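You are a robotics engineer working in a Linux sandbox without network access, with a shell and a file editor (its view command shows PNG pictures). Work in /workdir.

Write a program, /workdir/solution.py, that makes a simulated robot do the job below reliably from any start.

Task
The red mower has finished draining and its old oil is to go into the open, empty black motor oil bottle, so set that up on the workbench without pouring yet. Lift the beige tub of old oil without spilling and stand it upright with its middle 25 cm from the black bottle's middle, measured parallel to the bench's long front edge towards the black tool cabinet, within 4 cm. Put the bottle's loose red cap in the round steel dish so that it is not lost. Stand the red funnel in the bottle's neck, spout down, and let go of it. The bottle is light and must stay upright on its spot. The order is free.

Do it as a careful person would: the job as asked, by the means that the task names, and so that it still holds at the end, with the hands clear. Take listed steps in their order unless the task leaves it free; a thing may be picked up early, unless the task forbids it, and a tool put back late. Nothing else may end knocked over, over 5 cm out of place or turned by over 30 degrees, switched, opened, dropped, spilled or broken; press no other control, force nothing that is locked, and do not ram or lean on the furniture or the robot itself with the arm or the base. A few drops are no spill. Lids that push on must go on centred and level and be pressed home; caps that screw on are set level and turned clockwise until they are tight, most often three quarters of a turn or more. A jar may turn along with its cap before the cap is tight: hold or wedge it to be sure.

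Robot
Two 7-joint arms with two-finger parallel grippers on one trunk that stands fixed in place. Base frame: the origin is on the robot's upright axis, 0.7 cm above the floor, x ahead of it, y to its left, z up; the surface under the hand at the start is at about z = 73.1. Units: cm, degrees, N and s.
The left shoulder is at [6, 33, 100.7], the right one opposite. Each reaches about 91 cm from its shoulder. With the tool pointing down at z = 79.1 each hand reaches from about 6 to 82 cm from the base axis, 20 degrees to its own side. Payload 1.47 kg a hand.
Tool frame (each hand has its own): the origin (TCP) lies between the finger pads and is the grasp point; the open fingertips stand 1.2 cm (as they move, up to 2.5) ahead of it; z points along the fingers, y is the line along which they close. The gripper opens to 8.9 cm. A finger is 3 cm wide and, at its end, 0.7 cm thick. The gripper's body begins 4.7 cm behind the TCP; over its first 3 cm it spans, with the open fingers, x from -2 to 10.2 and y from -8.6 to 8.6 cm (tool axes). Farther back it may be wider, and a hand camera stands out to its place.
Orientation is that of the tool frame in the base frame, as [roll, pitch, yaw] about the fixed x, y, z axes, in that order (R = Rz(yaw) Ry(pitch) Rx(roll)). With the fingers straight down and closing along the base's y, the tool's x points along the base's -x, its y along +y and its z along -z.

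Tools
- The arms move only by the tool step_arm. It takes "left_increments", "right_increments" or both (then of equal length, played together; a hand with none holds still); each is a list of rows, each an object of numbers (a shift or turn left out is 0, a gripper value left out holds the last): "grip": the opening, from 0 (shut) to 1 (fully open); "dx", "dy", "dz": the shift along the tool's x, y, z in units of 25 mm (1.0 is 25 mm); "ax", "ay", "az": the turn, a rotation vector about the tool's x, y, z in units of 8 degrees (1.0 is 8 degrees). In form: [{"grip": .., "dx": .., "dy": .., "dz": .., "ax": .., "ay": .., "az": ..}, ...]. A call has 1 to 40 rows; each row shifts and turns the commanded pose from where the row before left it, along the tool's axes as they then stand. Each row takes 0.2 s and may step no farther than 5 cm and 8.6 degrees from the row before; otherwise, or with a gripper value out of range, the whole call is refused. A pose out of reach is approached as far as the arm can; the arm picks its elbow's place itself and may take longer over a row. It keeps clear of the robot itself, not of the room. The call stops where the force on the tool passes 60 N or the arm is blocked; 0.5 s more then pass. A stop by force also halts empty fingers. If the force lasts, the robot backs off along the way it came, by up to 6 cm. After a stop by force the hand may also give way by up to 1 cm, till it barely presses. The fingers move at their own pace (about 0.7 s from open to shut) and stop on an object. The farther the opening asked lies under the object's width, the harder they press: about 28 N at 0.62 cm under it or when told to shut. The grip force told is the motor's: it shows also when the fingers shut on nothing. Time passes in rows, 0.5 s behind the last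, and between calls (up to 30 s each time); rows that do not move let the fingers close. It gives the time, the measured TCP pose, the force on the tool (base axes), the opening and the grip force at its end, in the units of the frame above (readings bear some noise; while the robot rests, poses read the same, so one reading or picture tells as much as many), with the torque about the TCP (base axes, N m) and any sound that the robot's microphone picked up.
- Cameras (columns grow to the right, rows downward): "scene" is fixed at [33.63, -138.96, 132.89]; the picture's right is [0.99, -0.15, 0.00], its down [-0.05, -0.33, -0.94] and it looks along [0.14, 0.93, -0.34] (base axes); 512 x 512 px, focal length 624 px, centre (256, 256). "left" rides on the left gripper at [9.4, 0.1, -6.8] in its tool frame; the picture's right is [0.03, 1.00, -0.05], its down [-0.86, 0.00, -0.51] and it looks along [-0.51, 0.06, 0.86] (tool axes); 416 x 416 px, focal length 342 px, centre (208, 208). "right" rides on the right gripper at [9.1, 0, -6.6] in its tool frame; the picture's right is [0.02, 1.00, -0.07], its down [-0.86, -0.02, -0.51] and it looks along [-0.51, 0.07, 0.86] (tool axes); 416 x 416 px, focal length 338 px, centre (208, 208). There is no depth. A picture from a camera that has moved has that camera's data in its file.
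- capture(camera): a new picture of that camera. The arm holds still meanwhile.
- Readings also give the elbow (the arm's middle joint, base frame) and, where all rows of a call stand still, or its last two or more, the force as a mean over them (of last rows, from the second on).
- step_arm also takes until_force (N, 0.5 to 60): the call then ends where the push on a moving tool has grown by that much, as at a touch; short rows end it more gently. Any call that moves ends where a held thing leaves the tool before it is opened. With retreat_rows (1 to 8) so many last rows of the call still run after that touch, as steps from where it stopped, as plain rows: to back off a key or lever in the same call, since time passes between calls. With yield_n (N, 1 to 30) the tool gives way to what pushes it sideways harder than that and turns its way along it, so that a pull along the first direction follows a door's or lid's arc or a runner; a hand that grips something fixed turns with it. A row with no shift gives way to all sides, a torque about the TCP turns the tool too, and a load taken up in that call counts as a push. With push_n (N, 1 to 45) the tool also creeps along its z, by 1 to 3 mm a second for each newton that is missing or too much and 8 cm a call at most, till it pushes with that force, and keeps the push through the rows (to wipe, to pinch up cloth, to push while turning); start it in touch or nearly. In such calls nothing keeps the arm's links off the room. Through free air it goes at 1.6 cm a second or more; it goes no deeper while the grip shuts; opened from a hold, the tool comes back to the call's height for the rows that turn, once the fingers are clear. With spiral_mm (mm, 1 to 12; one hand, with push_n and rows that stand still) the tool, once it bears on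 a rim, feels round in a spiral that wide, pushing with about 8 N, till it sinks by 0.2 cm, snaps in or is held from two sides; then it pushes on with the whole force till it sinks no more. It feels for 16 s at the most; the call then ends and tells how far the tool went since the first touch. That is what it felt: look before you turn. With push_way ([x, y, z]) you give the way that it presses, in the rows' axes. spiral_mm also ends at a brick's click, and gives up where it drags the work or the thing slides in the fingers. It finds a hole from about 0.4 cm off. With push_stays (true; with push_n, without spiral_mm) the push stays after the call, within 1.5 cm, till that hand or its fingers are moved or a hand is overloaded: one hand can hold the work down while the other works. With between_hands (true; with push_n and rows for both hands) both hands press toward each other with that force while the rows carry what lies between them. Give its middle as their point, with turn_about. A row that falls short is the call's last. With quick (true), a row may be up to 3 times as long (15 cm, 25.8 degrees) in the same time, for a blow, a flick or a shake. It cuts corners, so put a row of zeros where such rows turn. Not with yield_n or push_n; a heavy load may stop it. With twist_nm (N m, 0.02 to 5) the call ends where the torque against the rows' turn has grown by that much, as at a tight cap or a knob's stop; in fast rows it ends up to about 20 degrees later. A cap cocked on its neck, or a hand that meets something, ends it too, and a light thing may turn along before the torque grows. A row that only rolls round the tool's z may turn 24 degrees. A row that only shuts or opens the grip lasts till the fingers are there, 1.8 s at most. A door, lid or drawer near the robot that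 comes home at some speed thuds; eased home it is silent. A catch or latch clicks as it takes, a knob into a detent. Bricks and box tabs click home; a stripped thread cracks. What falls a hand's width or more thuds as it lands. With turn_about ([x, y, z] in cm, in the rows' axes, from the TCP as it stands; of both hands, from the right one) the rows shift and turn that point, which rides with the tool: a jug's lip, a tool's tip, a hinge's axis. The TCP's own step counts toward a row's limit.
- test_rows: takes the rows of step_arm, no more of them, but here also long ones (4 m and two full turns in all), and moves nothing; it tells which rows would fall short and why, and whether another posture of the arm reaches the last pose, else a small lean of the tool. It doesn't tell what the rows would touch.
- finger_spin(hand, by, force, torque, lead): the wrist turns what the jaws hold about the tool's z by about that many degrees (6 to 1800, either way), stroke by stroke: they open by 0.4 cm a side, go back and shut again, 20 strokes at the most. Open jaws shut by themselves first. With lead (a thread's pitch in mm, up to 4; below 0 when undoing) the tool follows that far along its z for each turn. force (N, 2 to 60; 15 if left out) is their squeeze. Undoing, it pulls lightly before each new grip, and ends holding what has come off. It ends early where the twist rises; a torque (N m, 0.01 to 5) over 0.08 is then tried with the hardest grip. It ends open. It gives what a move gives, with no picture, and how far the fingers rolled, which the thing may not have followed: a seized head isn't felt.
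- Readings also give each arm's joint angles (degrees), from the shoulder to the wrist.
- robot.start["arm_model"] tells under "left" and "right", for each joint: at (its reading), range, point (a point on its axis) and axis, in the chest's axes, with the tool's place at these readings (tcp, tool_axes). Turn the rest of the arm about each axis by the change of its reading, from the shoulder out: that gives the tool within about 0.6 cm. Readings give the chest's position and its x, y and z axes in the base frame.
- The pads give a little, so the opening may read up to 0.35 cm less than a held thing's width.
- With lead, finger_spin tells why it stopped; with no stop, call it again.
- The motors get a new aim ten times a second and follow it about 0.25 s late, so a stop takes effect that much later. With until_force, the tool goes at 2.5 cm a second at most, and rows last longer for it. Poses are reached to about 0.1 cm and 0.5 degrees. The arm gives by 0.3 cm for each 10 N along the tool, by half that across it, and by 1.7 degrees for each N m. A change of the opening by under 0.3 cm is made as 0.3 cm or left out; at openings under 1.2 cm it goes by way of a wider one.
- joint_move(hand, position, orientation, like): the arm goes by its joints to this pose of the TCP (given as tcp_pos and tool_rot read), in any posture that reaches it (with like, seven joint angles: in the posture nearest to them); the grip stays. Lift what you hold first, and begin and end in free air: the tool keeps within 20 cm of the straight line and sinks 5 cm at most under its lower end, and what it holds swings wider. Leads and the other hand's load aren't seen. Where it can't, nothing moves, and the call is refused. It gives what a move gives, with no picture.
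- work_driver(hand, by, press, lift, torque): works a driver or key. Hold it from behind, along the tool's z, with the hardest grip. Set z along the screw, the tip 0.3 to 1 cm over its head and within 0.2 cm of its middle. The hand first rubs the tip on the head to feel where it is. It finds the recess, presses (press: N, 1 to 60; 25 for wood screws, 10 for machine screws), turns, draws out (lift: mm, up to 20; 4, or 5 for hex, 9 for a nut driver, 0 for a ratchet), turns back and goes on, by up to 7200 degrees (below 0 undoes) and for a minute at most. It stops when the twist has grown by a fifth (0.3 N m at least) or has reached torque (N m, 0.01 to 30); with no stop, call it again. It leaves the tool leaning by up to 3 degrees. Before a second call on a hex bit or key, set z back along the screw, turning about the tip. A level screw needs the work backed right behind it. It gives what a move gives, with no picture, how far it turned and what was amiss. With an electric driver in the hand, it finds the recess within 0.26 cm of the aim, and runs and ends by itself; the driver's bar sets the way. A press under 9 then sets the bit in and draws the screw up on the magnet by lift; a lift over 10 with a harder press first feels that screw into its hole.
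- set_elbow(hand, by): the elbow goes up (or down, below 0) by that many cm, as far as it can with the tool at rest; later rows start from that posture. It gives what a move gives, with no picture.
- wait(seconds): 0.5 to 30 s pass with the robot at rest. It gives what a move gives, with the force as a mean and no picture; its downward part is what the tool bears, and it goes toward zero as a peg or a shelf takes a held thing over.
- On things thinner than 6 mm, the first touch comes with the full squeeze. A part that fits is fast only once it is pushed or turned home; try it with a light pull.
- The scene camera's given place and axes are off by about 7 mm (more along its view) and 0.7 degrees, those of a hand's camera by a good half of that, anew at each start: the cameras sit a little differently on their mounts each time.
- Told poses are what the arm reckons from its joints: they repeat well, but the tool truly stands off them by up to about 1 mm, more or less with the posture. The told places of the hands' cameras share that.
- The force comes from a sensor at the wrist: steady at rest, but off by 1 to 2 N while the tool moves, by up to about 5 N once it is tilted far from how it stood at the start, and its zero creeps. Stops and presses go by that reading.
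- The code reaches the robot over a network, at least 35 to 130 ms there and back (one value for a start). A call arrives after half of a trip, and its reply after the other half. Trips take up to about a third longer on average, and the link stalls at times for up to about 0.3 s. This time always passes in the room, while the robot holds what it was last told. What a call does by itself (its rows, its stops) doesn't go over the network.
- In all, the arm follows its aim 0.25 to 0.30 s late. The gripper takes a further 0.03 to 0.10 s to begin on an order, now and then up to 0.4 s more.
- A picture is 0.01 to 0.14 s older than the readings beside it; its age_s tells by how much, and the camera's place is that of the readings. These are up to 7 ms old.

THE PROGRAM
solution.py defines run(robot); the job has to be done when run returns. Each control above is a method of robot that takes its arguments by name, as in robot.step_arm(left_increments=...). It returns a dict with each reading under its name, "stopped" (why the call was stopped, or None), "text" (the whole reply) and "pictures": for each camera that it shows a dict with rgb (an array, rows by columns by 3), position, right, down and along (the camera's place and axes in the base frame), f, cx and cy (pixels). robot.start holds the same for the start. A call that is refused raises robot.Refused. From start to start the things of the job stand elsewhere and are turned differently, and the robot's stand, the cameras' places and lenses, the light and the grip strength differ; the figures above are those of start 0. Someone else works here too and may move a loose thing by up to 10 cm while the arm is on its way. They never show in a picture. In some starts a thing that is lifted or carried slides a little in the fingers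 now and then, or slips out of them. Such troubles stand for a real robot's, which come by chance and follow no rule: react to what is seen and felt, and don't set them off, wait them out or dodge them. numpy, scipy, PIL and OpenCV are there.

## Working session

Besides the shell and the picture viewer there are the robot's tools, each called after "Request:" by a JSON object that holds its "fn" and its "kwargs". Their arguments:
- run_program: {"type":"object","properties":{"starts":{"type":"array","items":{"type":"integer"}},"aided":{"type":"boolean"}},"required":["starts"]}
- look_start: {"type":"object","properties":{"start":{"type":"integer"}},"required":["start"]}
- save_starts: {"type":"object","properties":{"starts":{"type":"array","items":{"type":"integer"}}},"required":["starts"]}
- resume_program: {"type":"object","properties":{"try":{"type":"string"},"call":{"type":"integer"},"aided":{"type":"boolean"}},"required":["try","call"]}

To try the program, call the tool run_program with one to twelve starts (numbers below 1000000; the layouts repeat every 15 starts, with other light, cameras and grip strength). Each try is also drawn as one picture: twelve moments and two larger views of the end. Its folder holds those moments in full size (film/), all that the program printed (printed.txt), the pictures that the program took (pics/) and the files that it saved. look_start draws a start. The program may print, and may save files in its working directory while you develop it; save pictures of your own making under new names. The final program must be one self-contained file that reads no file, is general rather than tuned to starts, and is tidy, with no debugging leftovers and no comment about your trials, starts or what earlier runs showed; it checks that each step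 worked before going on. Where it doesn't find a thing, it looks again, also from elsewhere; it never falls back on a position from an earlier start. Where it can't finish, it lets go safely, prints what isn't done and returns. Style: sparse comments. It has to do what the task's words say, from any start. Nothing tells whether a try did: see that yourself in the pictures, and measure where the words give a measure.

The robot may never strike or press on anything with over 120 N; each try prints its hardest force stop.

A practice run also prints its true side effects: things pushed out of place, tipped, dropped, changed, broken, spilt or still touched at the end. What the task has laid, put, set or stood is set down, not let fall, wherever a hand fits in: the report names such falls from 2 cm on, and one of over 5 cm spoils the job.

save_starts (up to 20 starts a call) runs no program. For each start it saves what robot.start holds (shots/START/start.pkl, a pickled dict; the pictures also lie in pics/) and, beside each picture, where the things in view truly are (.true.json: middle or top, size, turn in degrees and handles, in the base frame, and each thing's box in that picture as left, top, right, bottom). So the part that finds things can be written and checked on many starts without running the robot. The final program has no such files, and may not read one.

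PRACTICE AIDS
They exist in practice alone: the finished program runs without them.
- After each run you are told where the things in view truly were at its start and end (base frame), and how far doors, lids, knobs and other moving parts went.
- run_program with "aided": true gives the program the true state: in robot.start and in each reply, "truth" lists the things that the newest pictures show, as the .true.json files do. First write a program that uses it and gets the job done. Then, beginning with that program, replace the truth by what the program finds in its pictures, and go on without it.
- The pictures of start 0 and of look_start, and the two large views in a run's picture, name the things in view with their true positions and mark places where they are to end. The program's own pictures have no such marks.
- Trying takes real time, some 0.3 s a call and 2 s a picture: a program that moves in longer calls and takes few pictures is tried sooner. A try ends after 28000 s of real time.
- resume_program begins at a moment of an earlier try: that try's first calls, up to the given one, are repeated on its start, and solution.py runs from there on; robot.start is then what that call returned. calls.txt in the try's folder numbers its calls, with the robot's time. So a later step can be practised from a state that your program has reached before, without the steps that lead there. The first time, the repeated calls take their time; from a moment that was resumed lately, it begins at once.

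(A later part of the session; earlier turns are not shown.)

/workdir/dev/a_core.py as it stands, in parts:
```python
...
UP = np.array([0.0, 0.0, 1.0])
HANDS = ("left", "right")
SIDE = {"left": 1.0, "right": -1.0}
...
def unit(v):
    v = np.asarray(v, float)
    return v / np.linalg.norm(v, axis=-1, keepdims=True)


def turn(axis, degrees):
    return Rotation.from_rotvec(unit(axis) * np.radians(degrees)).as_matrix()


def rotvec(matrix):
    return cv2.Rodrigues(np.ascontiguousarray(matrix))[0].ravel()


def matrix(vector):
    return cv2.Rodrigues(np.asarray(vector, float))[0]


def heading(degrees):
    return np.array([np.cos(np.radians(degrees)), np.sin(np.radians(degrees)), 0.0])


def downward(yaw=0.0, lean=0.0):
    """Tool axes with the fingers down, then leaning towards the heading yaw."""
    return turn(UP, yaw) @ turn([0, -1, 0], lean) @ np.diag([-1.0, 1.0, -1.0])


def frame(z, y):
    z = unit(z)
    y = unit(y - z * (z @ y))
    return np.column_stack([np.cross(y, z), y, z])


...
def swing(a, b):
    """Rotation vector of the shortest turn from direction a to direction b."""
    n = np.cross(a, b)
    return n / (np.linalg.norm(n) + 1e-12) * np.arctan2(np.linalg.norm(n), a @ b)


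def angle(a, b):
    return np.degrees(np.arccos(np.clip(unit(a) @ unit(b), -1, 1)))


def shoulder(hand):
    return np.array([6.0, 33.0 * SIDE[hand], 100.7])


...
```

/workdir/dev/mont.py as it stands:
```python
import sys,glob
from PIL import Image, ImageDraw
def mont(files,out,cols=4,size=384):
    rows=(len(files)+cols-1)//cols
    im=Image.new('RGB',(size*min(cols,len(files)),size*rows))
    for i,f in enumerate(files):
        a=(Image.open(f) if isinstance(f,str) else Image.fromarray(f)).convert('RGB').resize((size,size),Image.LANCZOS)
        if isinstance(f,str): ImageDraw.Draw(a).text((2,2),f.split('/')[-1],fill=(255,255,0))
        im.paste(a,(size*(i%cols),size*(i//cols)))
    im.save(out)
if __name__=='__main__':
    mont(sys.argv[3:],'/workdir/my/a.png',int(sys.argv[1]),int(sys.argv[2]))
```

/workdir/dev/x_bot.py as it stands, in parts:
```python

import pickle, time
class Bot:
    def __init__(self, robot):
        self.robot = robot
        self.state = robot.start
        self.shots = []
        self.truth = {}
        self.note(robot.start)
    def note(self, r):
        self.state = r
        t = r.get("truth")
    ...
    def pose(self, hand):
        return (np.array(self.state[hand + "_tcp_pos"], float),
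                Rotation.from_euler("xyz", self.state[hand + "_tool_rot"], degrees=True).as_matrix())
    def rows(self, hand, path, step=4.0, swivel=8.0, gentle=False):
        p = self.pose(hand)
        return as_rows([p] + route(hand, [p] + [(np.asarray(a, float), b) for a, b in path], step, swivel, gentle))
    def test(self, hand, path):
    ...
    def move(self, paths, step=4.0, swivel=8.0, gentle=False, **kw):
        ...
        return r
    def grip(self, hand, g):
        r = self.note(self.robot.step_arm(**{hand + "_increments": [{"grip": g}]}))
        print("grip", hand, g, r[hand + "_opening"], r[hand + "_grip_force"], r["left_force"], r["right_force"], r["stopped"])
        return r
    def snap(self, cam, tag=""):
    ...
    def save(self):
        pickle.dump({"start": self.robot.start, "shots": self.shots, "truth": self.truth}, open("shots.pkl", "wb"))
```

View /workdir/my/a.png

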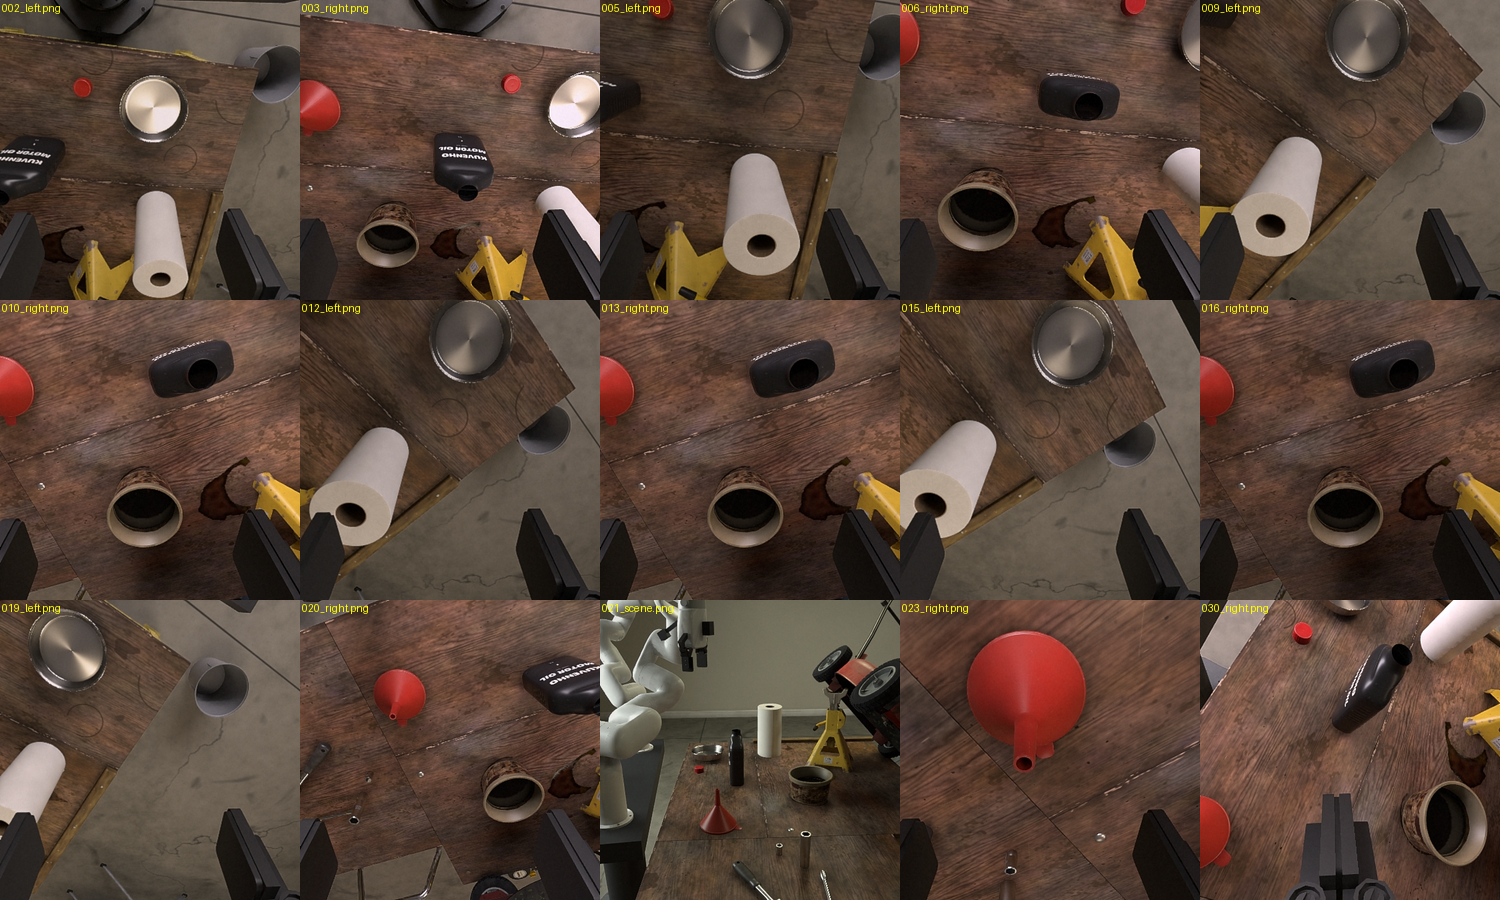

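```bash
cd /workdir/dev; python3 - <<'EOF'
s=open('a_core.py').read()
s=s[:s.index('def shoulder')]
s+='''def bearing(v):
    return np.degrees(np.arctan2(v[1], v[0]))


def route(poses, step=4.0, swivel=8.0, gentle=False):
    """The pose after each row along straight legs, the first pose included."""
    out = [poses[0]]
    for (p0, r0), (p1, r1) in zip(poses, poses[1:]):
        w = rotvec(r1 @ r0.T)
        count = max(np.linalg.norm(p1 - p0) / step, np.degrees(np.linalg.norm(w)) / swivel, 0.1)
        if gentle:
            shares = (1 - np.cos(np.linspace(0, np.pi, int(count * 1.6) + 4))) / 2
        else:
            shares = np.linspace(0, 1, int(np.ceil(count)) + 1)
        out += [(p0 + (p1 - p0) * s, matrix(w * s) @ r0) for s in shares[1:]]
    return out


def as_rows(poses):
    rows = []
    for (p0, r0), (p1, r1) in zip(poses, poses[1:]):
        values = np.r_[r0.T @ (p1 - p0) / 2.5, np.degrees(rotvec(r0.T @ r1)) / 8]
        rows.append(dict(zip(("dx", "dy", "dz", "ax", "ay", "az"), map(float, values))))
    return rows


class Chain:
    """Kinematics of one arm."""

    def __init__(self, start, hand):
        model = start["arm_model"][hand]
        origin, axes = np.array(start["chest position"]), np.array(start["chest axes"])
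        self.side = SIDE[hand]
        self.zero = np.array(model["at"])
        self.low, self.high = np.array(model["range"]).T + [[6], [-6]]
        self.points = origin + np.array(model["point"]) @ axes
        self.axes = unit(np.array(model["axis"]) @ axes)
        self.tcp = origin + np.array(model["tcp"]) @ axes
        self.tool = Rotation.from_matrix((np.array(model["tool_axes"]) @ axes).T).as_matrix()
        self.shoulder = self.points[0]

    def forward(self, q):
        rot, shift = np.eye(3), np.zeros(3)
        points, axes = np.empty((7, 3)), np.empty((7, 3))
        for i, change in enumerate(np.radians(q - self.zero)):
            points[i], axes[i] = rot @ self.points[i] + shift, rot @ self.axes[i]
            rot = rot @ matrix(self.axes[i] * change)
            shift = points[i] - rot @ self.points[i]
        return rot @ self.tcp + shift, rot @ self.tool, points, axes

    def solve(self, pos, rot, q):
        """Joint angles near q that reach the pose, or None."""
        weights = np.array([1, 1, 0.25, 1, 1, 1, 1])
        for _ in range(40):
            p, r, points, axes = self.forward(q)
            error = np.r_[(pos - p) / 30, rotvec(rot @ r.T)]
            if np.abs(error).max() < 2e-3:
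                return q
            jac = np.vstack([np.cross(axes, p - points).T / 30, axes.T]) * weights
            step = weights * (jac.T @ np.linalg.solve(jac @ jac.T + 1e-3 * np.eye(6), error))
            step *= min(1.0, 0.5 / (np.abs(step).max() + 1e-9))
            q = np.clip(q + np.degrees(step), self.low, self.high)
        return None

    def posture(self, pos, rot):
        """Elbow-up joint angles for a pose, or None."""
        base = bearing(pos - 25 * rot[:, 2] - self.shoulder)
        yaw = bearing(-matrix(swing(rot[:, 2], -UP)) @ rot[:, 0])
        roll = self.side * ((yaw - base) % 360 - 180)
        for last in (roll, -roll)[:1 + (abs(roll) > 110)]:
            q = self.solve(pos, rot, np.array([-self.side * base, -10, 0, 110, 0, 70, last]))
            if q is not None and q[3] > 28 and abs(q[2]) < 45:
                return q
        return None
'''
open('a_core.py','w').write(s)
EOF
cat > t1.py <<'EOF'
from a_core import *
import pickle,time
np.set_printoptions(precision=0,suppress=True,linewidth=200)
st=pickle.load(open('../shots/0/start.pkl','rb'))
C={h:Chain(st,h) for h in HANDS}
print(C['right'].forward(np.array([-53.6, -19.7, 43.4, 154.4, 20.5, 41.8, 153.1]))[0])
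t=time.time()
for M in ([45,-15,108],[50,-10,108],[50,-22,108],[45,0,108]):
  for psi in (60,75,90):
    M=np.array(M,float); a=-heading(psi)
    R=frame(-a,np.cross(-a,UP))
    print(M,psi,'R',C['right'].posture(M+a*11,R),C['right'].posture(M+a*18,R))
    for phi in (0,30,60):
        u=heading(psi+90)*np.cos(np.radians(phi))+UP*np.sin(np.radians(phi))
        L=frame(a*.84-u*.54,-u)
        print('      phi',phi,np.round(L[:,0]*10),C['left'].posture(M+u*5.5,L),C['left'].posture(M+u*5.5-L[:,2]*8,L))
for n in ([43,-2,103],[71,-3,108],[48,-9,102],[62,15,106]):
    n=np.array(n,float)
    for dw in (-30,0,30):
        w=heading(bearing(n-C['left'].shoulder)+dw); u=-w
        L=frame(-UP*.84-u*.54,-u)
        print(n,dw,C['left'].posture(n+u*5.5,L))
print(time.time()-t)
EOF
python3 t1.py
```

```text
[ 38. -40.  84.]
[ 45. -15. 108.] 60 R [ -29.  -36.   -2.  164.   88.   90. -128.] [ -50.  -32.   -2.  161.   76.  106. -131.]
      phi 0 [  0.   0. -10.] [ 39.  -3.  -3. 133. 118.  61.  42.] [ 28. -11.  -3. 143. 109.  69.  44.]
      phi 30 [-4.  2. -9.] [ 40.  -5.  -1. 124.  94.  50.  91.] [ 29. -14.  -1. 131.  86.  59.  94.]
      phi 60 [-7.  4. -5.] [ 36.   3.  -0. 107.  68.  61. 137.] [ 27.  -2.  -1. 107.  65.  71. 138.]
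[ 45. -15. 108.] 75 R [ -30.  -14.   -2.  146.   79.  102. -133.] [ -43.   -8.   -1.  140.   70.  111. -135.]
      phi 0 [  0.   0. -10.] [ 52.  -7.  -5. 136. 143.  45.  27.] [ 46. -21.  -5. 150. 135.  48.  32.]
      phi 30 [-5.  1. -9.] [ 53.  -9.  -4. 127. 111.  27.  84.] [ 47. -24.  -4. 138. 100.  31.  94.]
      phi 60 [-8.  2. -5.] [ 44.  -4.  -1. 116.  72.  40. 144.] [ 35. -14.  -1. 121.  67.  49. 147.]
[ 45. -15. 108.] 90 R [ -27.    3.   -1.  128.   71.  111. -134.] [ -36.   10.   -1.  119.   65.  118. -135.]
      phi 0 [  0.   0. -10.] None None
      phi 30 [-5.  0. -9.] [  59.   -1.  -13.  137.  -28.  -33. -135.] [  76.  -21.  -28.  152.  -19.  -27. -150.]
      phi 60 [-9.  0. -5.] [ 53.  -6.  -0. 120.  74.  18. 153.] [ 47. -20.  -0. 129.  64.  24. 162.]
[ 50. -10. 108.] 60 R [ -10.  -29.   -3.  159.  100.   76. -131.] [ -30.  -31.   -2.  160.   88.   90. -129.]
      phi 0 [  0.   0. -10.] [ 28.   0.  -2. 131. 110.  69.  45.] [ 16.  -5.  -2. 138. 101.  78.  47.]
      phi 30 [-4.  2. -9.] [ 29.  -2.  -1. 121.  88.  59.  91.] [ 18.  -9.  -1. 125.  82.  69.  93.]
      phi 60 [-7.  4. -5.] [ 27.   6.  -0. 102.  66.  69. 135.] [ 18.   4.  -0. 100.  64.  79. 136.]
[ 50. -10. 108.] 75 R [ -17.   -9.   -2.  142.   87.   93. -132.] [ -30.   -7.   -1.  139.   79.  102. -133.]
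      phi 0 [  0.   0. -10.] [ 40.  -6.  -4. 136. 131.  52.  35.] [ 31. -18.  -4. 149. 122.  57.  39.]
      phi 30 [-5.  1. -9.] [ 41.  -9.  -2. 127. 102.  37.  89.] [ 31. -21.  -2. 137.  93.  44.  95.]
      phi 60 [-8.  2. -5.] [ 34.  -2.  -1. 113.  71.  49. 140.] [ 24. -10.  -1. 116.  67.  60. 143.]
[ 50. -10. 108.] 90 R [ -17.    8.   -1.  122.   78.  104. -131.] [ -27.   12.   -1.  116.   72.  111. -132.]
      phi 0 [  0.   0. -10.] [  54.   14.  -16.  140.  -20.  -66. -168.] None
      phi 30 [-5.  0. -9.] [ 54.  -8.  -5. 124. 129.  15.  72.] [ 56. -25.  -8. 137. 117.  12.  82.]
      phi 60 [-9.  0. -5.] [ 42.  -6.  -0. 119.  74.  28. 148.] [ 35. -19.  -1. 127.  66.  36. 154.]
[ 50. -22. 108.] 60 R [ -37.  -17.   -2.  149.   84.   96. -132.] [ -51.  -13.   -1.  145.   75.  106. -134.]
      phi 0 [  0.   0. -10.] [ 42.  12.  -2. 116. 120.  58.  44.] [ 34.   3.  -2. 127. 114.  65.  44.]
      phi 30 [-4.  2. -9.] [ 42.  10.  -1. 106.  93.  47.  94.] [ 34.   1.  -1. 115.  88.  54.  95.]
      phi 60 [-7.  4. -5.] [ 39.  19.   0.  87.  67.  60. 143.] [ 31.  13.  -0.  89.  65.  68. 143.]
[ 50. -22. 108.] 75 R [ -36.    1.   -1.  130.   75.  106. -133.] [ -45.    7.   -1.  123.   69.  113. -134.]
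      phi 0 [  0.   0. -10.] [ 52.   9.  -4. 118. 143.  43.  29.] [ 48.  -4.  -5. 134. 139.  47.  30.]
      phi 30 [-5.  1. -9.] [ 52.   7.  -1. 109. 109.  26.  88.] [ 48.  -7.  -3. 122. 103.  30.  91.]
      phi 60 [-8.  2. -5.] [ 45.  12.   0.  97.  70.  39. 148.] [ 39.   2.  -0. 104.  67.  46. 149.]
[ 50. -22. 108.] 90 R [ -32.   17.   -1.  110.   69.  116. -132.] [ -39.   24.   -1.   99.   66.  122. -131.]
      phi 0 [  0.   0. -10.] None None
      phi 30 [-5.  0. -9.] [  47.   14.   -0.  118.  -29.  -29. -132.] [  57.   -1.  -14.  132.  -36.  -30. -127.]
      phi 60 [-9.  0. -5.] [ 52.  10.   0. 102.  68.  18. 159.] [ 49.  -4.   0. 113.  64.  23. 162.]
[ 45.   0. 108.] 60 R [  21.  -42.   -4.  165.  120.   50. -136.] None
      phi 0 [  0.   0. -10.] [ 15. -15.  -2. 147. 100.  79.  47.] [ -2. -17.  -2. 149.  89.  91.  48.]
      phi 30 [-4.  2. -9.] [ 17. -19.  -1. 137.  82.  70.  91.] [  1. -22.  -1. 136.  75.  84.  92.]
      phi 60 [-7.  4. -5.] [ 17.  -9.  -1. 119.  64.  78. 130.] [  5.  -9.  -1. 113.  61.  90. 130.]
[ 45.   0. 108.] 75 R [   3.  -23.   -3.  154.  100.   78. -132.] [ -14.  -25.   -2.  156.   88.   90. -131.]
      phi 0 [  0.   0. -10.] [ 29. -26.  -4. 155. 119.  57.  41.] [ 11. -38.  -3. 164. 105.  68.  50.]
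      phi 30 [-5.  1. -9.] [ 30. -28.  -2. 145.  93.  45.  93.] [ 12. -40.  -1. 151.  82.  61. 100.]
      phi 60 [-8.  2. -5.] [ 23. -19.  -1. 130.  69.  59. 137.] [ 10. -24.  -1. 128.  64.  73. 139.]
[ 45.   0. 108.] 90 R [  -3.   -5.   -1.  137.   87.   93. -132.] [ -15.   -2.   -1.  134.   79.  102. -133.]
      phi 0 [  0.   0. -10.] None [ 38. -51.  -4. 168. 138.  34.  34.]
      phi 30 [-5.  0. -9.] [ 52. -31.  -8. 144. 117.  15.  80.] [ 42. -51.  -3. 158.  89.  19. 109.]
      phi 60 [-9.  0. -5.] [ 34. -26.  -1. 137.  71.  36. 147.] [ 22. -38.  -1. 140.  63.  50. 153.]
[ 43.  -2. 103.] -30 [ 34. -20.  -1. 136.  31.  42.  30.]
[ 43.  -2. 103.] 0 [ 43. -26.   0. 145.   0.  28.  90.]
[ 43.  -2. 103.] 30 [ 53. -20.   1. 136. -31.  42. 150.]
[ 71.  -3. 108.] -30 [22. 24.  0. 77. 24. 54. 42.]
[ 71.  -3. 108.] 0 [29. 18.  0. 88.  0. 41. 90.]
[ 71.  -3. 108.] 30 [ 36.  24.  -0.  77. -24.  54. 138.]
[ 48.  -9. 102.] -30 [ 37.  -3.  -0. 122.  32.  39.  31.]
[ 48.  -9. 102.] 0 [ 45.  -8.   0. 130.   0.  25.  90.]
[ 48.  -9. 102.] 30 [ 53.  -3.   0. 122. -32.  39. 149.]
[ 62.  15. 106.] -30 [  9.  -6.  -0. 119.  29.  45.  34.]
[ 62.  15. 106.] 0 [ 18. -11.   0. 127.   0.  32.  90.]
[ 62.  15. 106.] 30 [ 27.  -6.   0. 119. -29.  45. 146.]
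0.20282769203186035
```

```bash
cd /workdir/dev; python3 - <<'EOF'
s=open('x_bot.py').read()
s=s.replace("return as_rows([p] + route(hand, [p] + [(np.asarray(a, float), b) for a, b in path], step, swivel, gentle))","return as_rows(route([p] + [(np.asarray(a, float), b) for a, b in path], step, swivel, gentle))")
s=s.replace("        self.note(robot.start)\n","        self.note(robot.start)\n        self.chain = {h: Chain(robot.start, h) for h in HANDS}\n")
s=s.replace("    def grip(",'''    def travel(self, h, pos, rot):
        pos = np.asarray(pos, float)
        q = self.chain[h].posture(pos, rot)
        if q is None:
            print("NO POSTURE", h, pos); return False
        t0 = self.state["time_s"]
        try:
            r = self.note(self.robot.joint_move(hand=h, position=pos.tolist(), orientation=Rotation.from_matrix(rot).as_euler("xyz", degrees=True).tolist(), like=q.tolist()))
        except self.robot.Refused as e:
            print("REFUSED", h, pos, e); return False
        extra = {k: v for k, v in r.items() if k not in self.robot.start and "allow a turn" not in k}
        if extra or r["stopped"]: print("EXTRA", extra, r["stopped"])
        p, R = self.pose(h)
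        print("trav", h, np.round(p, 1), "err", np.round(p - pos, 2), np.round(np.degrees(rotvec(R.T @ rot)), 1), "dq", np.round(r[h + "_joint angles"] - q), r[h + "_force"], r[h + "_opening"], round(r["time_s"] - t0, 1))
        return True
    def grip(''')
open('x_bot.py','w').write(s)
EOF
cat > x_exp2.py <<'EOF'

SURVEY = [((32, 15, 120), 0, -5), ((50, 15, 114), 0, -5), ((46, 20, 116), 90, -5), ((44, 18, 118), 180, -15),
          ((48, 30, 114), 270, 0), ((36, 40, 120), 325, -10)]
def brief(x): return x["centre"], x["tilt"], x["foot_top_z"]
def funnel(b):
    f = b.truth["funnel"]
    z0, top = f["foot_top_z"]
    c = np.array(f["centre"]) - heading(f["yaw"]) * (f["size"][0] - f["size"][1]) / 2
    c[2] = z0
    return c, f["size"][2], f["size"][1] / 2
def do_funnel(b):
    for _ in range(2):
        c, H, RR = funnel(b); z0 = c[2]
        R = downward(bearing(c - b.chain["right"].shoulder) + 100)
        b.travel("right", c + UP * (H + 20), R)
        b.snap("right", "funnel0")
        b.move({"right": [(c + UP * (H + 5), R)]})
        b.snap("right", "funnel1")
        if np.linalg.norm(funnel(b)[0] - c) < 0.5: break
        print("MOVED funnel")
    b.move({"right": [(c + UP * (H - 1.0), R)]})
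    b.snap("right", "funnel2")
    b.grip("right", 0)
    b.move({"right": [(c + UP * (H + 26), R)]})
    M = np.array([50, -16, z0 + 36.]); psi = 65; a = -heading(psi)
    b.travel("right", M + a * (H - 1), frame(-a, np.cross(-a, UP)))
    b.snap("right", "held")
    p, r = b.pose("right")
    a = -r[:, 2]; mouth = p - a * (H - 1.0)
    u = heading(psi + 90) * np.cos(0.35) + UP * np.sin(0.35)
    L0 = frame(a * .84 - u * .54, u)
    g = mouth + u * (RR - 0.1) + a * 0.3
    b.travel("left", g - L0[:, 2] * 10, L0)
    b.snap("left", "held"); b.snap("scene", "held"); print(brief(b.truth["funnel"]))
    b.grip("left", 0.4)
    b.move({"left": [(g - L0[:, 2] * 0.3, L0)]}, step=2)
    b.snap("left", "hand1")
    b.grip("left", 0)
    b.snap("left", "hand2"); print(brief(b.truth["funnel"]))
    b.grip("right", 0.6)
    b.move({"right": [(p + a * 8, r)]}, step=2)
    b.snap("left", "hand3"); b.snap("right", "hand3"); print(brief(b.truth["funnel"]))
    lp, lr = b.pose("left")
    tip_t, a_t = lr.T @ (mouth + a * H - lp), lr.T @ a
    bt = b.truth["motor oil bottle"]
    neck = np.array(bt["centre"]); neck[2] = bt["foot_top_z"][1]
    w = heading(bearing(neck - b.chain["left"].shoulder))
    L1 = frame(-UP, -w) @ frame(a, u).T @ lr
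    b.grip("right", 1)
    b.travel("right", [40, -42, z0 + 40], downward(80))
    b.travel("left", neck + UP * 7 - L1 @ tip_t, L1)
    look = downward(70, 35)
    b.travel("right", neck + UP * 2 - look @ (np.array([9.2, 0, -6.7]) + 30 * np.array([-0.51, 0.06, 0.86])), look)
    b.snap("left", "over"); b.snap("right", "over"); b.snap("scene", "over"); print(brief(b.truth["funnel"]))
    b.move({"left": [(neck + UP * 1 - L1 @ tip_t, L1)]}, step=2)
    b.snap("left", "over2"); b.snap("right", "over2")
    b.move({"left": [(neck - UP * 7 - L1 @ tip_t, L1)]}, step=0.3, until_force=1.5)
    print("depth", neck[2] - (b.pose("left")[0] + L1 @ tip_t)[2])
    b.snap("left", "in"); b.snap("right", "in"); print(brief(b.truth["funnel"]), brief(b.truth["motor oil bottle"]))
    b.grip("left", 0.35)
    lp, lr = b.pose("left")
    b.move({"left": [(lp - lr[:, 2] * 8, lr)]}, step=1.5)
    b.snap("left", "done"); b.snap("right", "done"); b.snap("scene", "done"); print(brief(b.truth["funnel"]), brief(b.truth["motor oil bottle"]))
    b.grip("left", 1)
    b.travel("left", [36, 35, z0 + 42], downward(60))
def run(robot):
    b = Bot(robot)
    try:
        for p, yaw, lean in SURVEY:
            for h in HANDS:
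                b.travel(h, np.array(p) * [1, SIDE[h], 1], downward(yaw * SIDE[h], lean))
            for h in HANDS: b.snap(h, "survey")
        b.snap("scene", "survey")
        do_funnel(b)
    finally:
        b.save()
EOF
cat a_core.py x_bot.py x_exp2.py > ../solution.py
```

```text
(no output)
```

Request:
{"fn": "run_program", "kwargs": {"starts": [0], "aided": true}}

```text
start 0: the program ran to its end; ended at 82 s after 67 calls; force stops 0; side effects: oil tipped; oil was pushed out of place; picture: runs/005_start0/film.png
truly, at the start (base frame, cm): funnel middle [39.3, -40.2, 79.2], turned -25.0 degrees; motor oil bottle middle [47.8, -8.6, 84.0], turned -96.0 degrees; jack stand middle [90.0, 3.4, 85.0], turned -116.0 degrees; lid middle [33.5, 2.7, 74.2], turned -97.0 degrees; steel parts dish middle [37.7, 17.9, 75.2], turned 158.0 degrees; plastic tub middle [71.4, -25.9, 77.5], turned -112.0 degrees; workbench top top [55.2, -38.5, 73.1], turned -96.0 degrees; red mower front right wheel middle [84.7, -42.1, 114.6], turned to -0.0 degrees (shut 0.0, open 360.0); socket middle [53.3, -57.1, 74.6], turned -49.0 degrees
truly, at the end (base frame, cm): funnel middle [38.0, -2.0, 75.6], turned 132.0 degrees; motor oil bottle middle [61.8, -10.3, 75.9], turned -94.0 degrees; jack stand middle [90.0, 3.4, 85.0], turned -116.0 degrees; steel parts dish middle [37.7, 17.9, 75.2], turned 158.0 degrees; plastic tub middle [71.4, -25.9, 77.5], turned -112.0 degrees; workbench top top [55.2, -38.5, 73.1], turned -96.0 degrees; red mower front right wheel middle [84.7, -42.1, 114.6], turned to -0.0 degrees (shut 0.0, open 360.0)
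truly, parts that move: red mower front right wheel turns from 0 (shut) to 360 (open) degrees: -0 at the start, -0 to -0 on the way, -0 at the end; red mower rear right wheel turns from 0 (shut) to 360 (open) degrees: -0 at the start, -0 to -0 on the way, -0 at the end
 err [ 0.   -0.03 -0.01] [ 0.2  0.2 -0.2] [-13.4, -27.4, 1.0, 119.1, 0.6, 88.5, 79.6] [0.3, 0.2, -0.5] 1.67 38.7
solution.py:286: UserWarning: Gimbal lock detected. Setting third angle to zero since it is not possible to uniquely determine all angles.
  do_funnel(b)
trav right [ 45.3 -26.1 109.1] err [ 0.   -0.02 -0.01] [-0.1 -0.   0. ] dq [ 2. -0. -2.  0. -0. -1.  0.] [0.6, -0.8, 0.5] 1.67 5.1
trav left [ 44.1  -4.4 112.9] err [-0.02 -0.06  0.04] [-0.1 -0.2  0.3] dq [-3. -0.  3.  0.  1.  0.  0.] [-0.5, -0.5, 0.6] 8.87 5.5
([46.6, -21.2, 109.5], 90, [101.8, 117.2])
grip left 0.4 3.59 0.1 [-0.4, -0.6, 0.5] [0.3, -0.6, 0.7] None
move left [ 45.12 -13.79 110.91] err [-0.02  0.02 -0.12] [-0.1  0.3 -0.4] [30.6, -0.2, 8.0, 120.4, 104.7, 46.1, -104.8] [-0.6, -0.6, 0.4] 3.59 52.3
grip left 0 2.2 27.6 [-0.9, 1.7, 0.4] [1.1, -2.6, 2.3] None
([46.8, -21.3, 109.5], 88, [101.6, 117.4])
grip right 0.6 5.32 1.1 [0.5, -2.3, 0.1] [-0.5, 1.1, 1.0] None
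move right [ 42.02 -33.41 109.09] err [ 0.08 -0.07  0.  ] [-0.1  0.  -0.1] [-30.9, -14.9, -12.8, 144.8, 75.3, 101.9, -131.1] [0.7, -0.9, 0.8] 5.28 56.6
([44.2, -21.5, 110.6], 81, [102.1, 119.0])
grip right 1 8.87 0.1 [-0.1, -0.4, 0.4] [0.6, -0.8, 0.8] None
trav right [ 40.1 -42.  113.1] err [ 0.06 -0.02  0.02] [0. 0. 0.] dq [-1.  0.  1. -0.  0.  0. -0.] [-0.1, 0.1, -0.1] 8.87 5.0
trav left [ 43.9  -4.6 113.9] err [ 0.01 -0.01  0.04] [0.1 0.2 0.2] dq [-1.  0.  1. -0.  0.  0.  0.] [-0.4, -0.2, 0.0] 1.6 2.9
trav right [ 44.  -24.2 108.9] err [-0.03 -0.03 -0.05] [ 0.2 -0.4  0.1] dq [-1.  0.  1. -0. -0.  0. -0.] [0.1, -1.1, 0.2] 8.87 1.5
([45.3, -6.6, 106.5], 157, [98.3, 114.8])
move left [ 43.95  -4.57 107.91] err [0.02 0.   0.02] [ 0.1 -0.1 -0.3] [43.3, -12.0, 1.3, 124.3, 0.3, 34.9, -90.8] [-0.2, -0.1, 0.1] 1.56 68.9
move left [44.02 -4.53 99.87] err [ 0.09  0.04 -0.02] [ 0.1 -0.1 -0.3] [43.1, -7.4, 1.6, 133.4, 0.2, 21.3, -90.8] [-0.3, 0.1, -0.1] 1.56 75.1
depth 7.022836279904325
([45.3, -6.5, 92.5], 157, [84.3, 100.7]) ([61.1, -10.0, 75.9], 90, [73.0, 78.8])
grip left 0.35 3.15 0.0 [-0.2, -0.2, 0.3] [0.3, -1.0, 0.1] None
move left [ 40.91  -1.5  106.65] err [-0.    0.02  0.03] [-0.   0.1 -0.1] [43.1, -20.0, 1.6, 133.8, 0.3, 33.5, -90.3] [-0.1, -0.1, 0.2] 3.15 78.2
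([38.0, -2.0, 75.6], 113, [65.3, 85.9]) ([61.8, -10.3, 75.9], 90, [73.1, 78.8])
grip left 1 8.87 0.0 [-0.3, -0.1, 0.1] [0.2, -1.1, 0.1] None
trav left [ 36.   35.  115.1] err [0.   0.03 0.02] [-0.1 -0.  -0.2] dq [ 1.  0. -1. -0. -1.  0.  0.] [0.5, 0.2, -0.4] 8.87 2.2
```

```bash
cd /workdir/runs/005_start0; head -22 printed.txt | cut -c1-170 | grep -v "^move";  python3 /workdir/dev/mont.py 4 384 $(ls pics/*.png | tail -n 17 | head -8)
```

```text
trav left [ 32.  15. 120.] err [-0.01  0.04 -0.05] [-0.1  0.1 -0. ] dq [ 1. -0. -0.  0. -0. -0.  0.] [-0.2, 0.1, -0.4] 8.87 1.3
trav right [ 32. -15. 120.] err [ 0.01  0.03 -0.04] [-0.3  0.2 -0.1] dq [-0.  0.  0.  0. -0. -0.  0.] [0.1, 0.5, -0.1] 8.87 6.6
trav left [ 50.   15.1 113.9] err [-0.02  0.07 -0.08] [ 0.  -0.  -0.1] dq [ 7. -0. -7.  0.  1. -0. -1.] [0.0, 0.2, -0.2] 8.87 1.7
trav right [ 50. -15. 114.] err [ 0.01  0.02 -0.04] [-0.1 -0.1  0. ] dq [ 6.  0. -6. -0.  1.  0. -0.] [0.1, 0.3, 0.3] 8.87 1.5
trav left [ 46.  20. 116.] err [-0.03  0.01 -0.03] [ 0.   0.1 -0.1] dq [ 1. -0. -1.  0. -0. -0. -0.] [0.2, 0.0, -0.4] 8.87 2.7
trav right [ 46. -20. 116.] err [-0.01 -0.03  0.03] [ 0.   0.1 -0.1] dq [ 0.  0. -0. -0. -0.  0.  0.] [0.1, 0.0, 0.0] 8.87 2.4
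trav left [ 44.  18. 118.] err [-0.03 -0.02 -0.04] [0.1 0.  0. ] dq [-1. -0.  1.  0.  0. -0. -0.] [-0.1, 0.0, 0.0] 8.87 3.0
trav right [ 44. -18. 118.] err [ 0.01 -0.02 -0.03] [-0.1 -0.1  0.1] dq [-1. -0.  1.  0.  0. -0. -0.] [0.1, -0.4, 0.1] 8.87 2.7
trav left [ 48.  30. 114.] err [ 0.02  0.01 -0.02] [0.2 0.1 0.3] dq [ 2. -0. -2.  0. -0. -0.  0.] [0.4, 0.3, -0.1] 8.87 2.4
trav right [ 48. -30. 114.] err [-0.02  0.    0.01] [-0.1  0.1 -0. ] dq [ 2. -0. -2.  0. -0. -0.  0.] [-0.2, -0.1, 0.0] 8.87 2.2
trav left [ 35.9  40.  120.1] err [-0.06 -0.03  0.09] [0.1 0.1 0.3] dq [-1. -0.  1.  0.  0. -0.  0.] [0.1, 0.1, -0.6] 8.87 1.8
trav right [ 36. -40. 120.] err [-0.03 -0.03  0.03] [-0.1  0.1 -0.1] dq [-1. -0.  1.  0.  0. -0. -0.] [-0.1, 0.5, -0.4] 8.87 1.8
trav right [ 38.5 -39.8 105.3] err [0.03 0.02 0.08] [ 0.2 -0.1  0.2] dq [-0.  0.  0. -0.  0.  0. -0.] [0.0, 0.0, -0.2] 8.87 2.2
grip right 0 1.67 27.9 [0.2, 0.5, -0.2] [0.0, 0.0, 0.0] None
solution.py:286: UserWarning: Gimbal lock detected. Setting third angle to zero since it is not possible to uniquely determine all angles.
  do_funnel(b)
trav right [ 45.3 -26.1 109.1] err [ 0.   -0.02 -0.01] [-0.1 -0.   0. ] dq [ 2. -0. -2.  0. -0. -1.  0.] [0.6, -0.8, 0.5] 1.67 5.1
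trav left [ 44.1  -4.4 112.9] err [-0.02 -0.06  0.04] [-0.1 -0.2  0.3] dq [-3. -0.  3.  0.  1.  0.  0.] [-0.5, -0.5, 0.6] 8.87 5.5
([46.6, -21.2, 109.5], 90, [101.8, 117.2])
```

View /workdir/my/a.png

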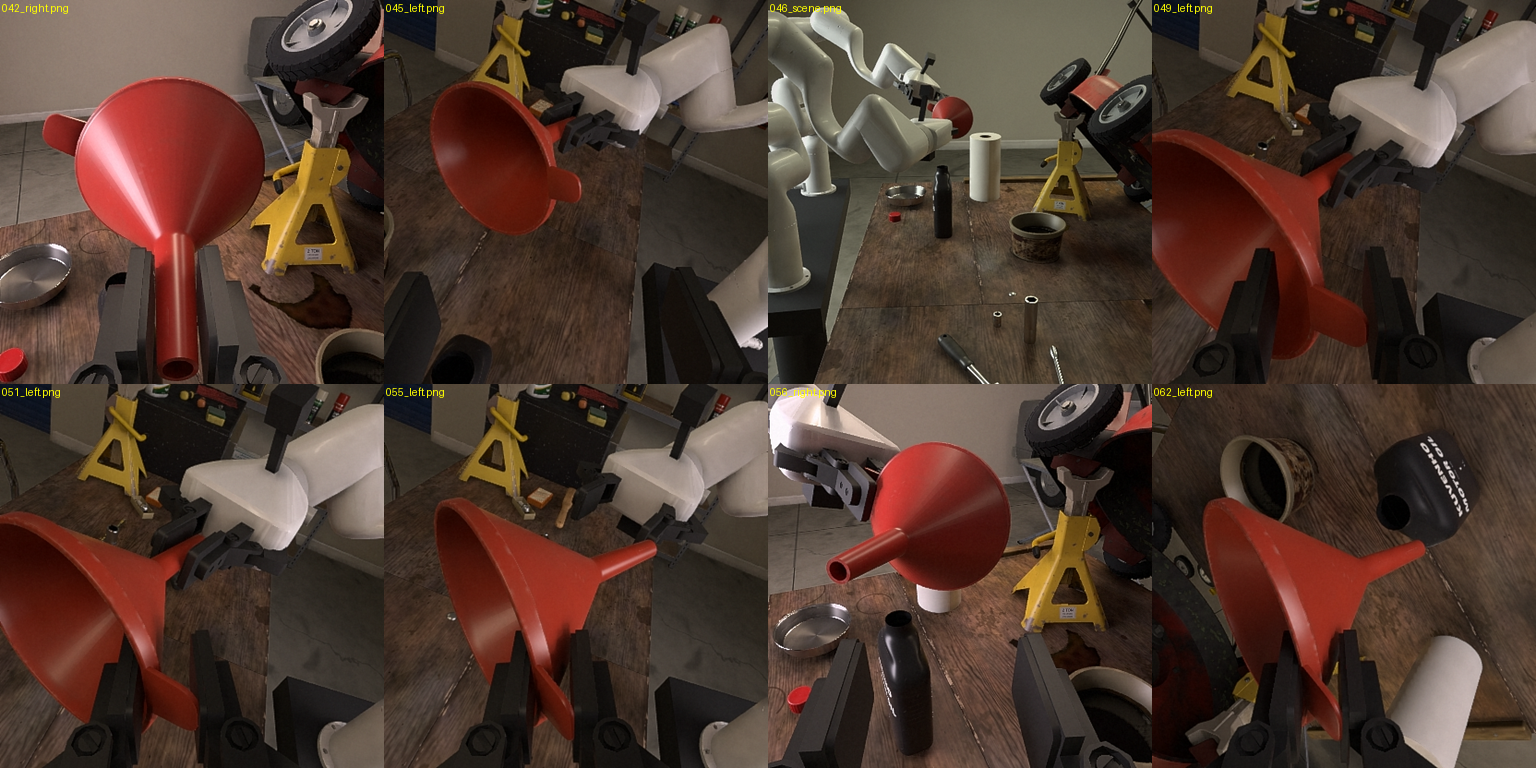

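```bash
cd /workdir/dev; python3 - <<'EOF'
s=open('x_bot.py').read()
s=s.replace("import pickle, time\n","import pickle, time, builtins, warnings\nwarnings.simplefilter('ignore')\ndef print(*a):\n    with open('log.txt', 'a') as f: builtins.print(*a, file=f)\n")
open('x_bot.py','w').write(s)
s=open('x_exp2.py').read()
s=s.replace('''    b.travel("right", M + a * (H - 1), frame(-a, np.cross(-a, UP)))
''','''    tab = R.T @ heading(b.truth["funnel"]["yaw"])
    u = heading(psi + 90) * np.cos(0.35) + UP * np.sin(0.35)
    RH = max([frame(-a, np.cross(-a, UP)) @ turn(UP, k) for k in (3, 30, 60, 90)], key=lambda r: min(80, angle(r @ tab, u)))
    print("tab apart", angle(RH @ tab, u))
    b.travel("right", M + a * (H - 1), RH)
''')
s=s.replace('''def run(robot):''','''def do_tub(b):
    h = "right"
    for _ in range(2):
        t = b.truth["plastic tub"]; z0, top = t["foot_top_z"]
        c = np.array(t["centre"]); c[2] = top
        rad = t["size"][1] / 2 - 0.4
        base = bearing(c - b.chain[h].shoulder)
        u = -heading(base + 35)
        for lean in (0, 10, 20, 30):
            R = frame(-UP - 0.08 * u, -u)
            R = R @ turn([0, 1, 0], lean * np.sign(R[:, 0] @ heading(base)))
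            g = c + u * rad
            if b.chain[h].posture(g + UP * 14, R) is not None: break
        print("lean", lean, R[:, 0])
        b.travel(h, g + UP * 24 - heading(base) * 12, R)
        b.snap(h, "tub0")
        b.move({h: [(g + UP * 13, R), (g + UP * 7, R)]})
        b.snap(h, "tub1")
        if np.linalg.norm(np.array(b.truth["plastic tub"]["centre"]) - t["centre"]) < 0.5: break
        print("MOVED tub")
    b.grip(h, 0.4)
    b.move({h: [(g + UP * 0.0, R)]}, step=1.5)
    b.snap(h, "tub2")
    b.grip(h, 0)
    b.snap(h, "tub3")
    b.move({h: [(g + UP * 5, R)]}, step=1, gentle=True)
    b.snap(h, "tub4"); b.snap("scene", "tub4"); print(brief(b.truth["plastic tub"]), b.state[h + "_moment"])
    goal = np.array(b.truth["motor oil bottle"]["centre"]) + 25 * heading(b.truth["workbench top"]["yaw"]); goal[2] = top
    b.move({h: [(goal + u * rad + UP * 5, R)]}, step=2, gentle=True)
    b.snap(h, "tub5"); print(brief(b.truth["plastic tub"]))
    b.move({h: [(goal + u * rad - UP * 0.5, R)]}, step=0.4, until_force=6)
    b.snap(h, "tub6"); print(brief(b.truth["plastic tub"]))
    b.grip(h, 0.4)
    b.move({h: [(goal + u * rad + UP * 14, R)]}, step=2)
    b.grip(h, 1)
    b.snap(h, "tub7"); print(brief(b.truth["plastic tub"]), goal)
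    b.travel(h, [36, -35, z0 + 42], downward(60))
def do_cap(b):
    h = "left"
    for _ in range(2):
        t = b.truth["lid"]; z0, top = t["foot_top_z"]
        c = np.array(t["centre"]); c[2] = z0
        R = downward(20)
        b.travel(h, c + UP * 28, R)
        b.snap(h, "cap0")
        b.move({h: [(c + UP * 8, R)]})
        b.snap(h, "cap1")
        if np.linalg.norm(np.array(b.truth["lid"]["centre"]) - t["centre"]) < 0.5: break
        print("MOVED cap")
    b.move({h: [(c + UP * 2.9, R)]}, step=1.5)
    b.snap(h, "cap2")
    b.grip(h, 0)
    b.move({h: [(c + UP * 12, R)]}, step=2)
    b.snap(h, "cap3"); print(brief(b.truth["lid"]))
    for _ in range(2):
        d = np.array(b.truth["steel parts dish"]["centre"]); d[2] = z0
        R = downward(max(20, bearing(d - b.chain[h].shoulder) + 25))
        b.move({h: [(d + UP * 12, R)]})
        b.snap(h, "dish")
        if np.linalg.norm(np.array(b.truth["steel parts dish"]["centre"])[:2] - d[:2]) < 0.5: break
        print("MOVED dish")
    b.move({h: [(d + UP * 5, R)]}, step=2)
    b.move({h: [(d + UP * 2.4, R)]}, step=0.2, until_force=2)
    print(brief(b.truth["lid"]))
    b.grip(h, 0.65)
    b.move({h: [(d + UP * 16, R)]}, step=3)
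    b.grip(h, 1)
    b.snap(h, "dish2"); print(brief(b.truth["lid"]))
def run(robot):''').replace("        do_funnel(b)\n","        do_funnel(b)\n        print('TUB'); do_tub(b)\n        print('CAP'); do_cap(b)\n")
open('x_exp2.py','w').write(s)
EOF
cat a_core.py x_bot.py x_exp2.py > ../solution.py
```

```text
(no output)
```

Request:
{"fn": "run_program", "kwargs": {"starts": [0], "aided": true}}

```text
start 0: the program ran to its end; ended at 130 s after 105 calls; force stops 0; side effects: none; picture: runs/006_start0/film.png
truly, at the start (base frame, cm): funnel middle [39.3, -40.2, 79.2], turned -25.0 degrees; motor oil bottle middle [47.8, -8.6, 84.0], turned -96.0 degrees; jack stand middle [90.0, 3.4, 85.0], turned -116.0 degrees; lid middle [33.5, 2.7, 74.2], turned -97.0 degrees; steel parts dish middle [37.7, 17.9, 75.2], turned 158.0 degrees; plastic tub middle [71.4, -25.9, 77.5], turned -112.0 degrees; workbench top top [55.2, -38.5, 73.1], turned -96.0 degrees; red mower front right wheel middle [84.7, -42.1, 114.6], turned to -0.0 degrees (shut 0.0, open 360.0); socket middle [53.3, -57.1, 74.6], turned -49.0 degrees
truly, at the end (base frame, cm): funnel middle [47.2, -9.4, 95.2], turned -127.0 degrees; motor oil bottle middle [47.8, -8.6, 84.0], turned -96.0 degrees; jack stand middle [90.0, 3.4, 85.0], turned -116.0 degrees; lid middle [37.8, 17.9, 75.6], turned -97.0 degrees; steel parts dish middle [37.7, 17.9, 75.2], turned 158.0 degrees; plastic tub middle [45.5, -33.4, 77.5], turned -113.0 degrees; workbench top top [55.2, -38.5, 73.1], turned -96.0 degrees; kitchen roll middle [66.2, 19.0, 84.5], turned -117.0 degrees
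truly, parts that move: red mower front right wheel turns from 0 (shut) to 360 (open) degrees: -0 at the start, -0 to -0 on the way, -0 at the end; red mower rear right wheel turns from 0 (shut) to 360 (open) degrees: -0 at the start, -0 to -0 on the way, -0 at the end; red mower crankshaft hub turns from 0 (shut) to 360 (open) degrees: 0 at the start, 0 to 0 on the way, 0 at the end; jack stand post slides from 0 (shut) to 128 (open) mm: 25.3 at the start, 25.3 to 25.3 on the way, 25.3 at the end; jack stand release lever turns from 0 (shut) to 48 (open) degrees: -0 at the start, -0 to -0 on the way, -0 at the end
```

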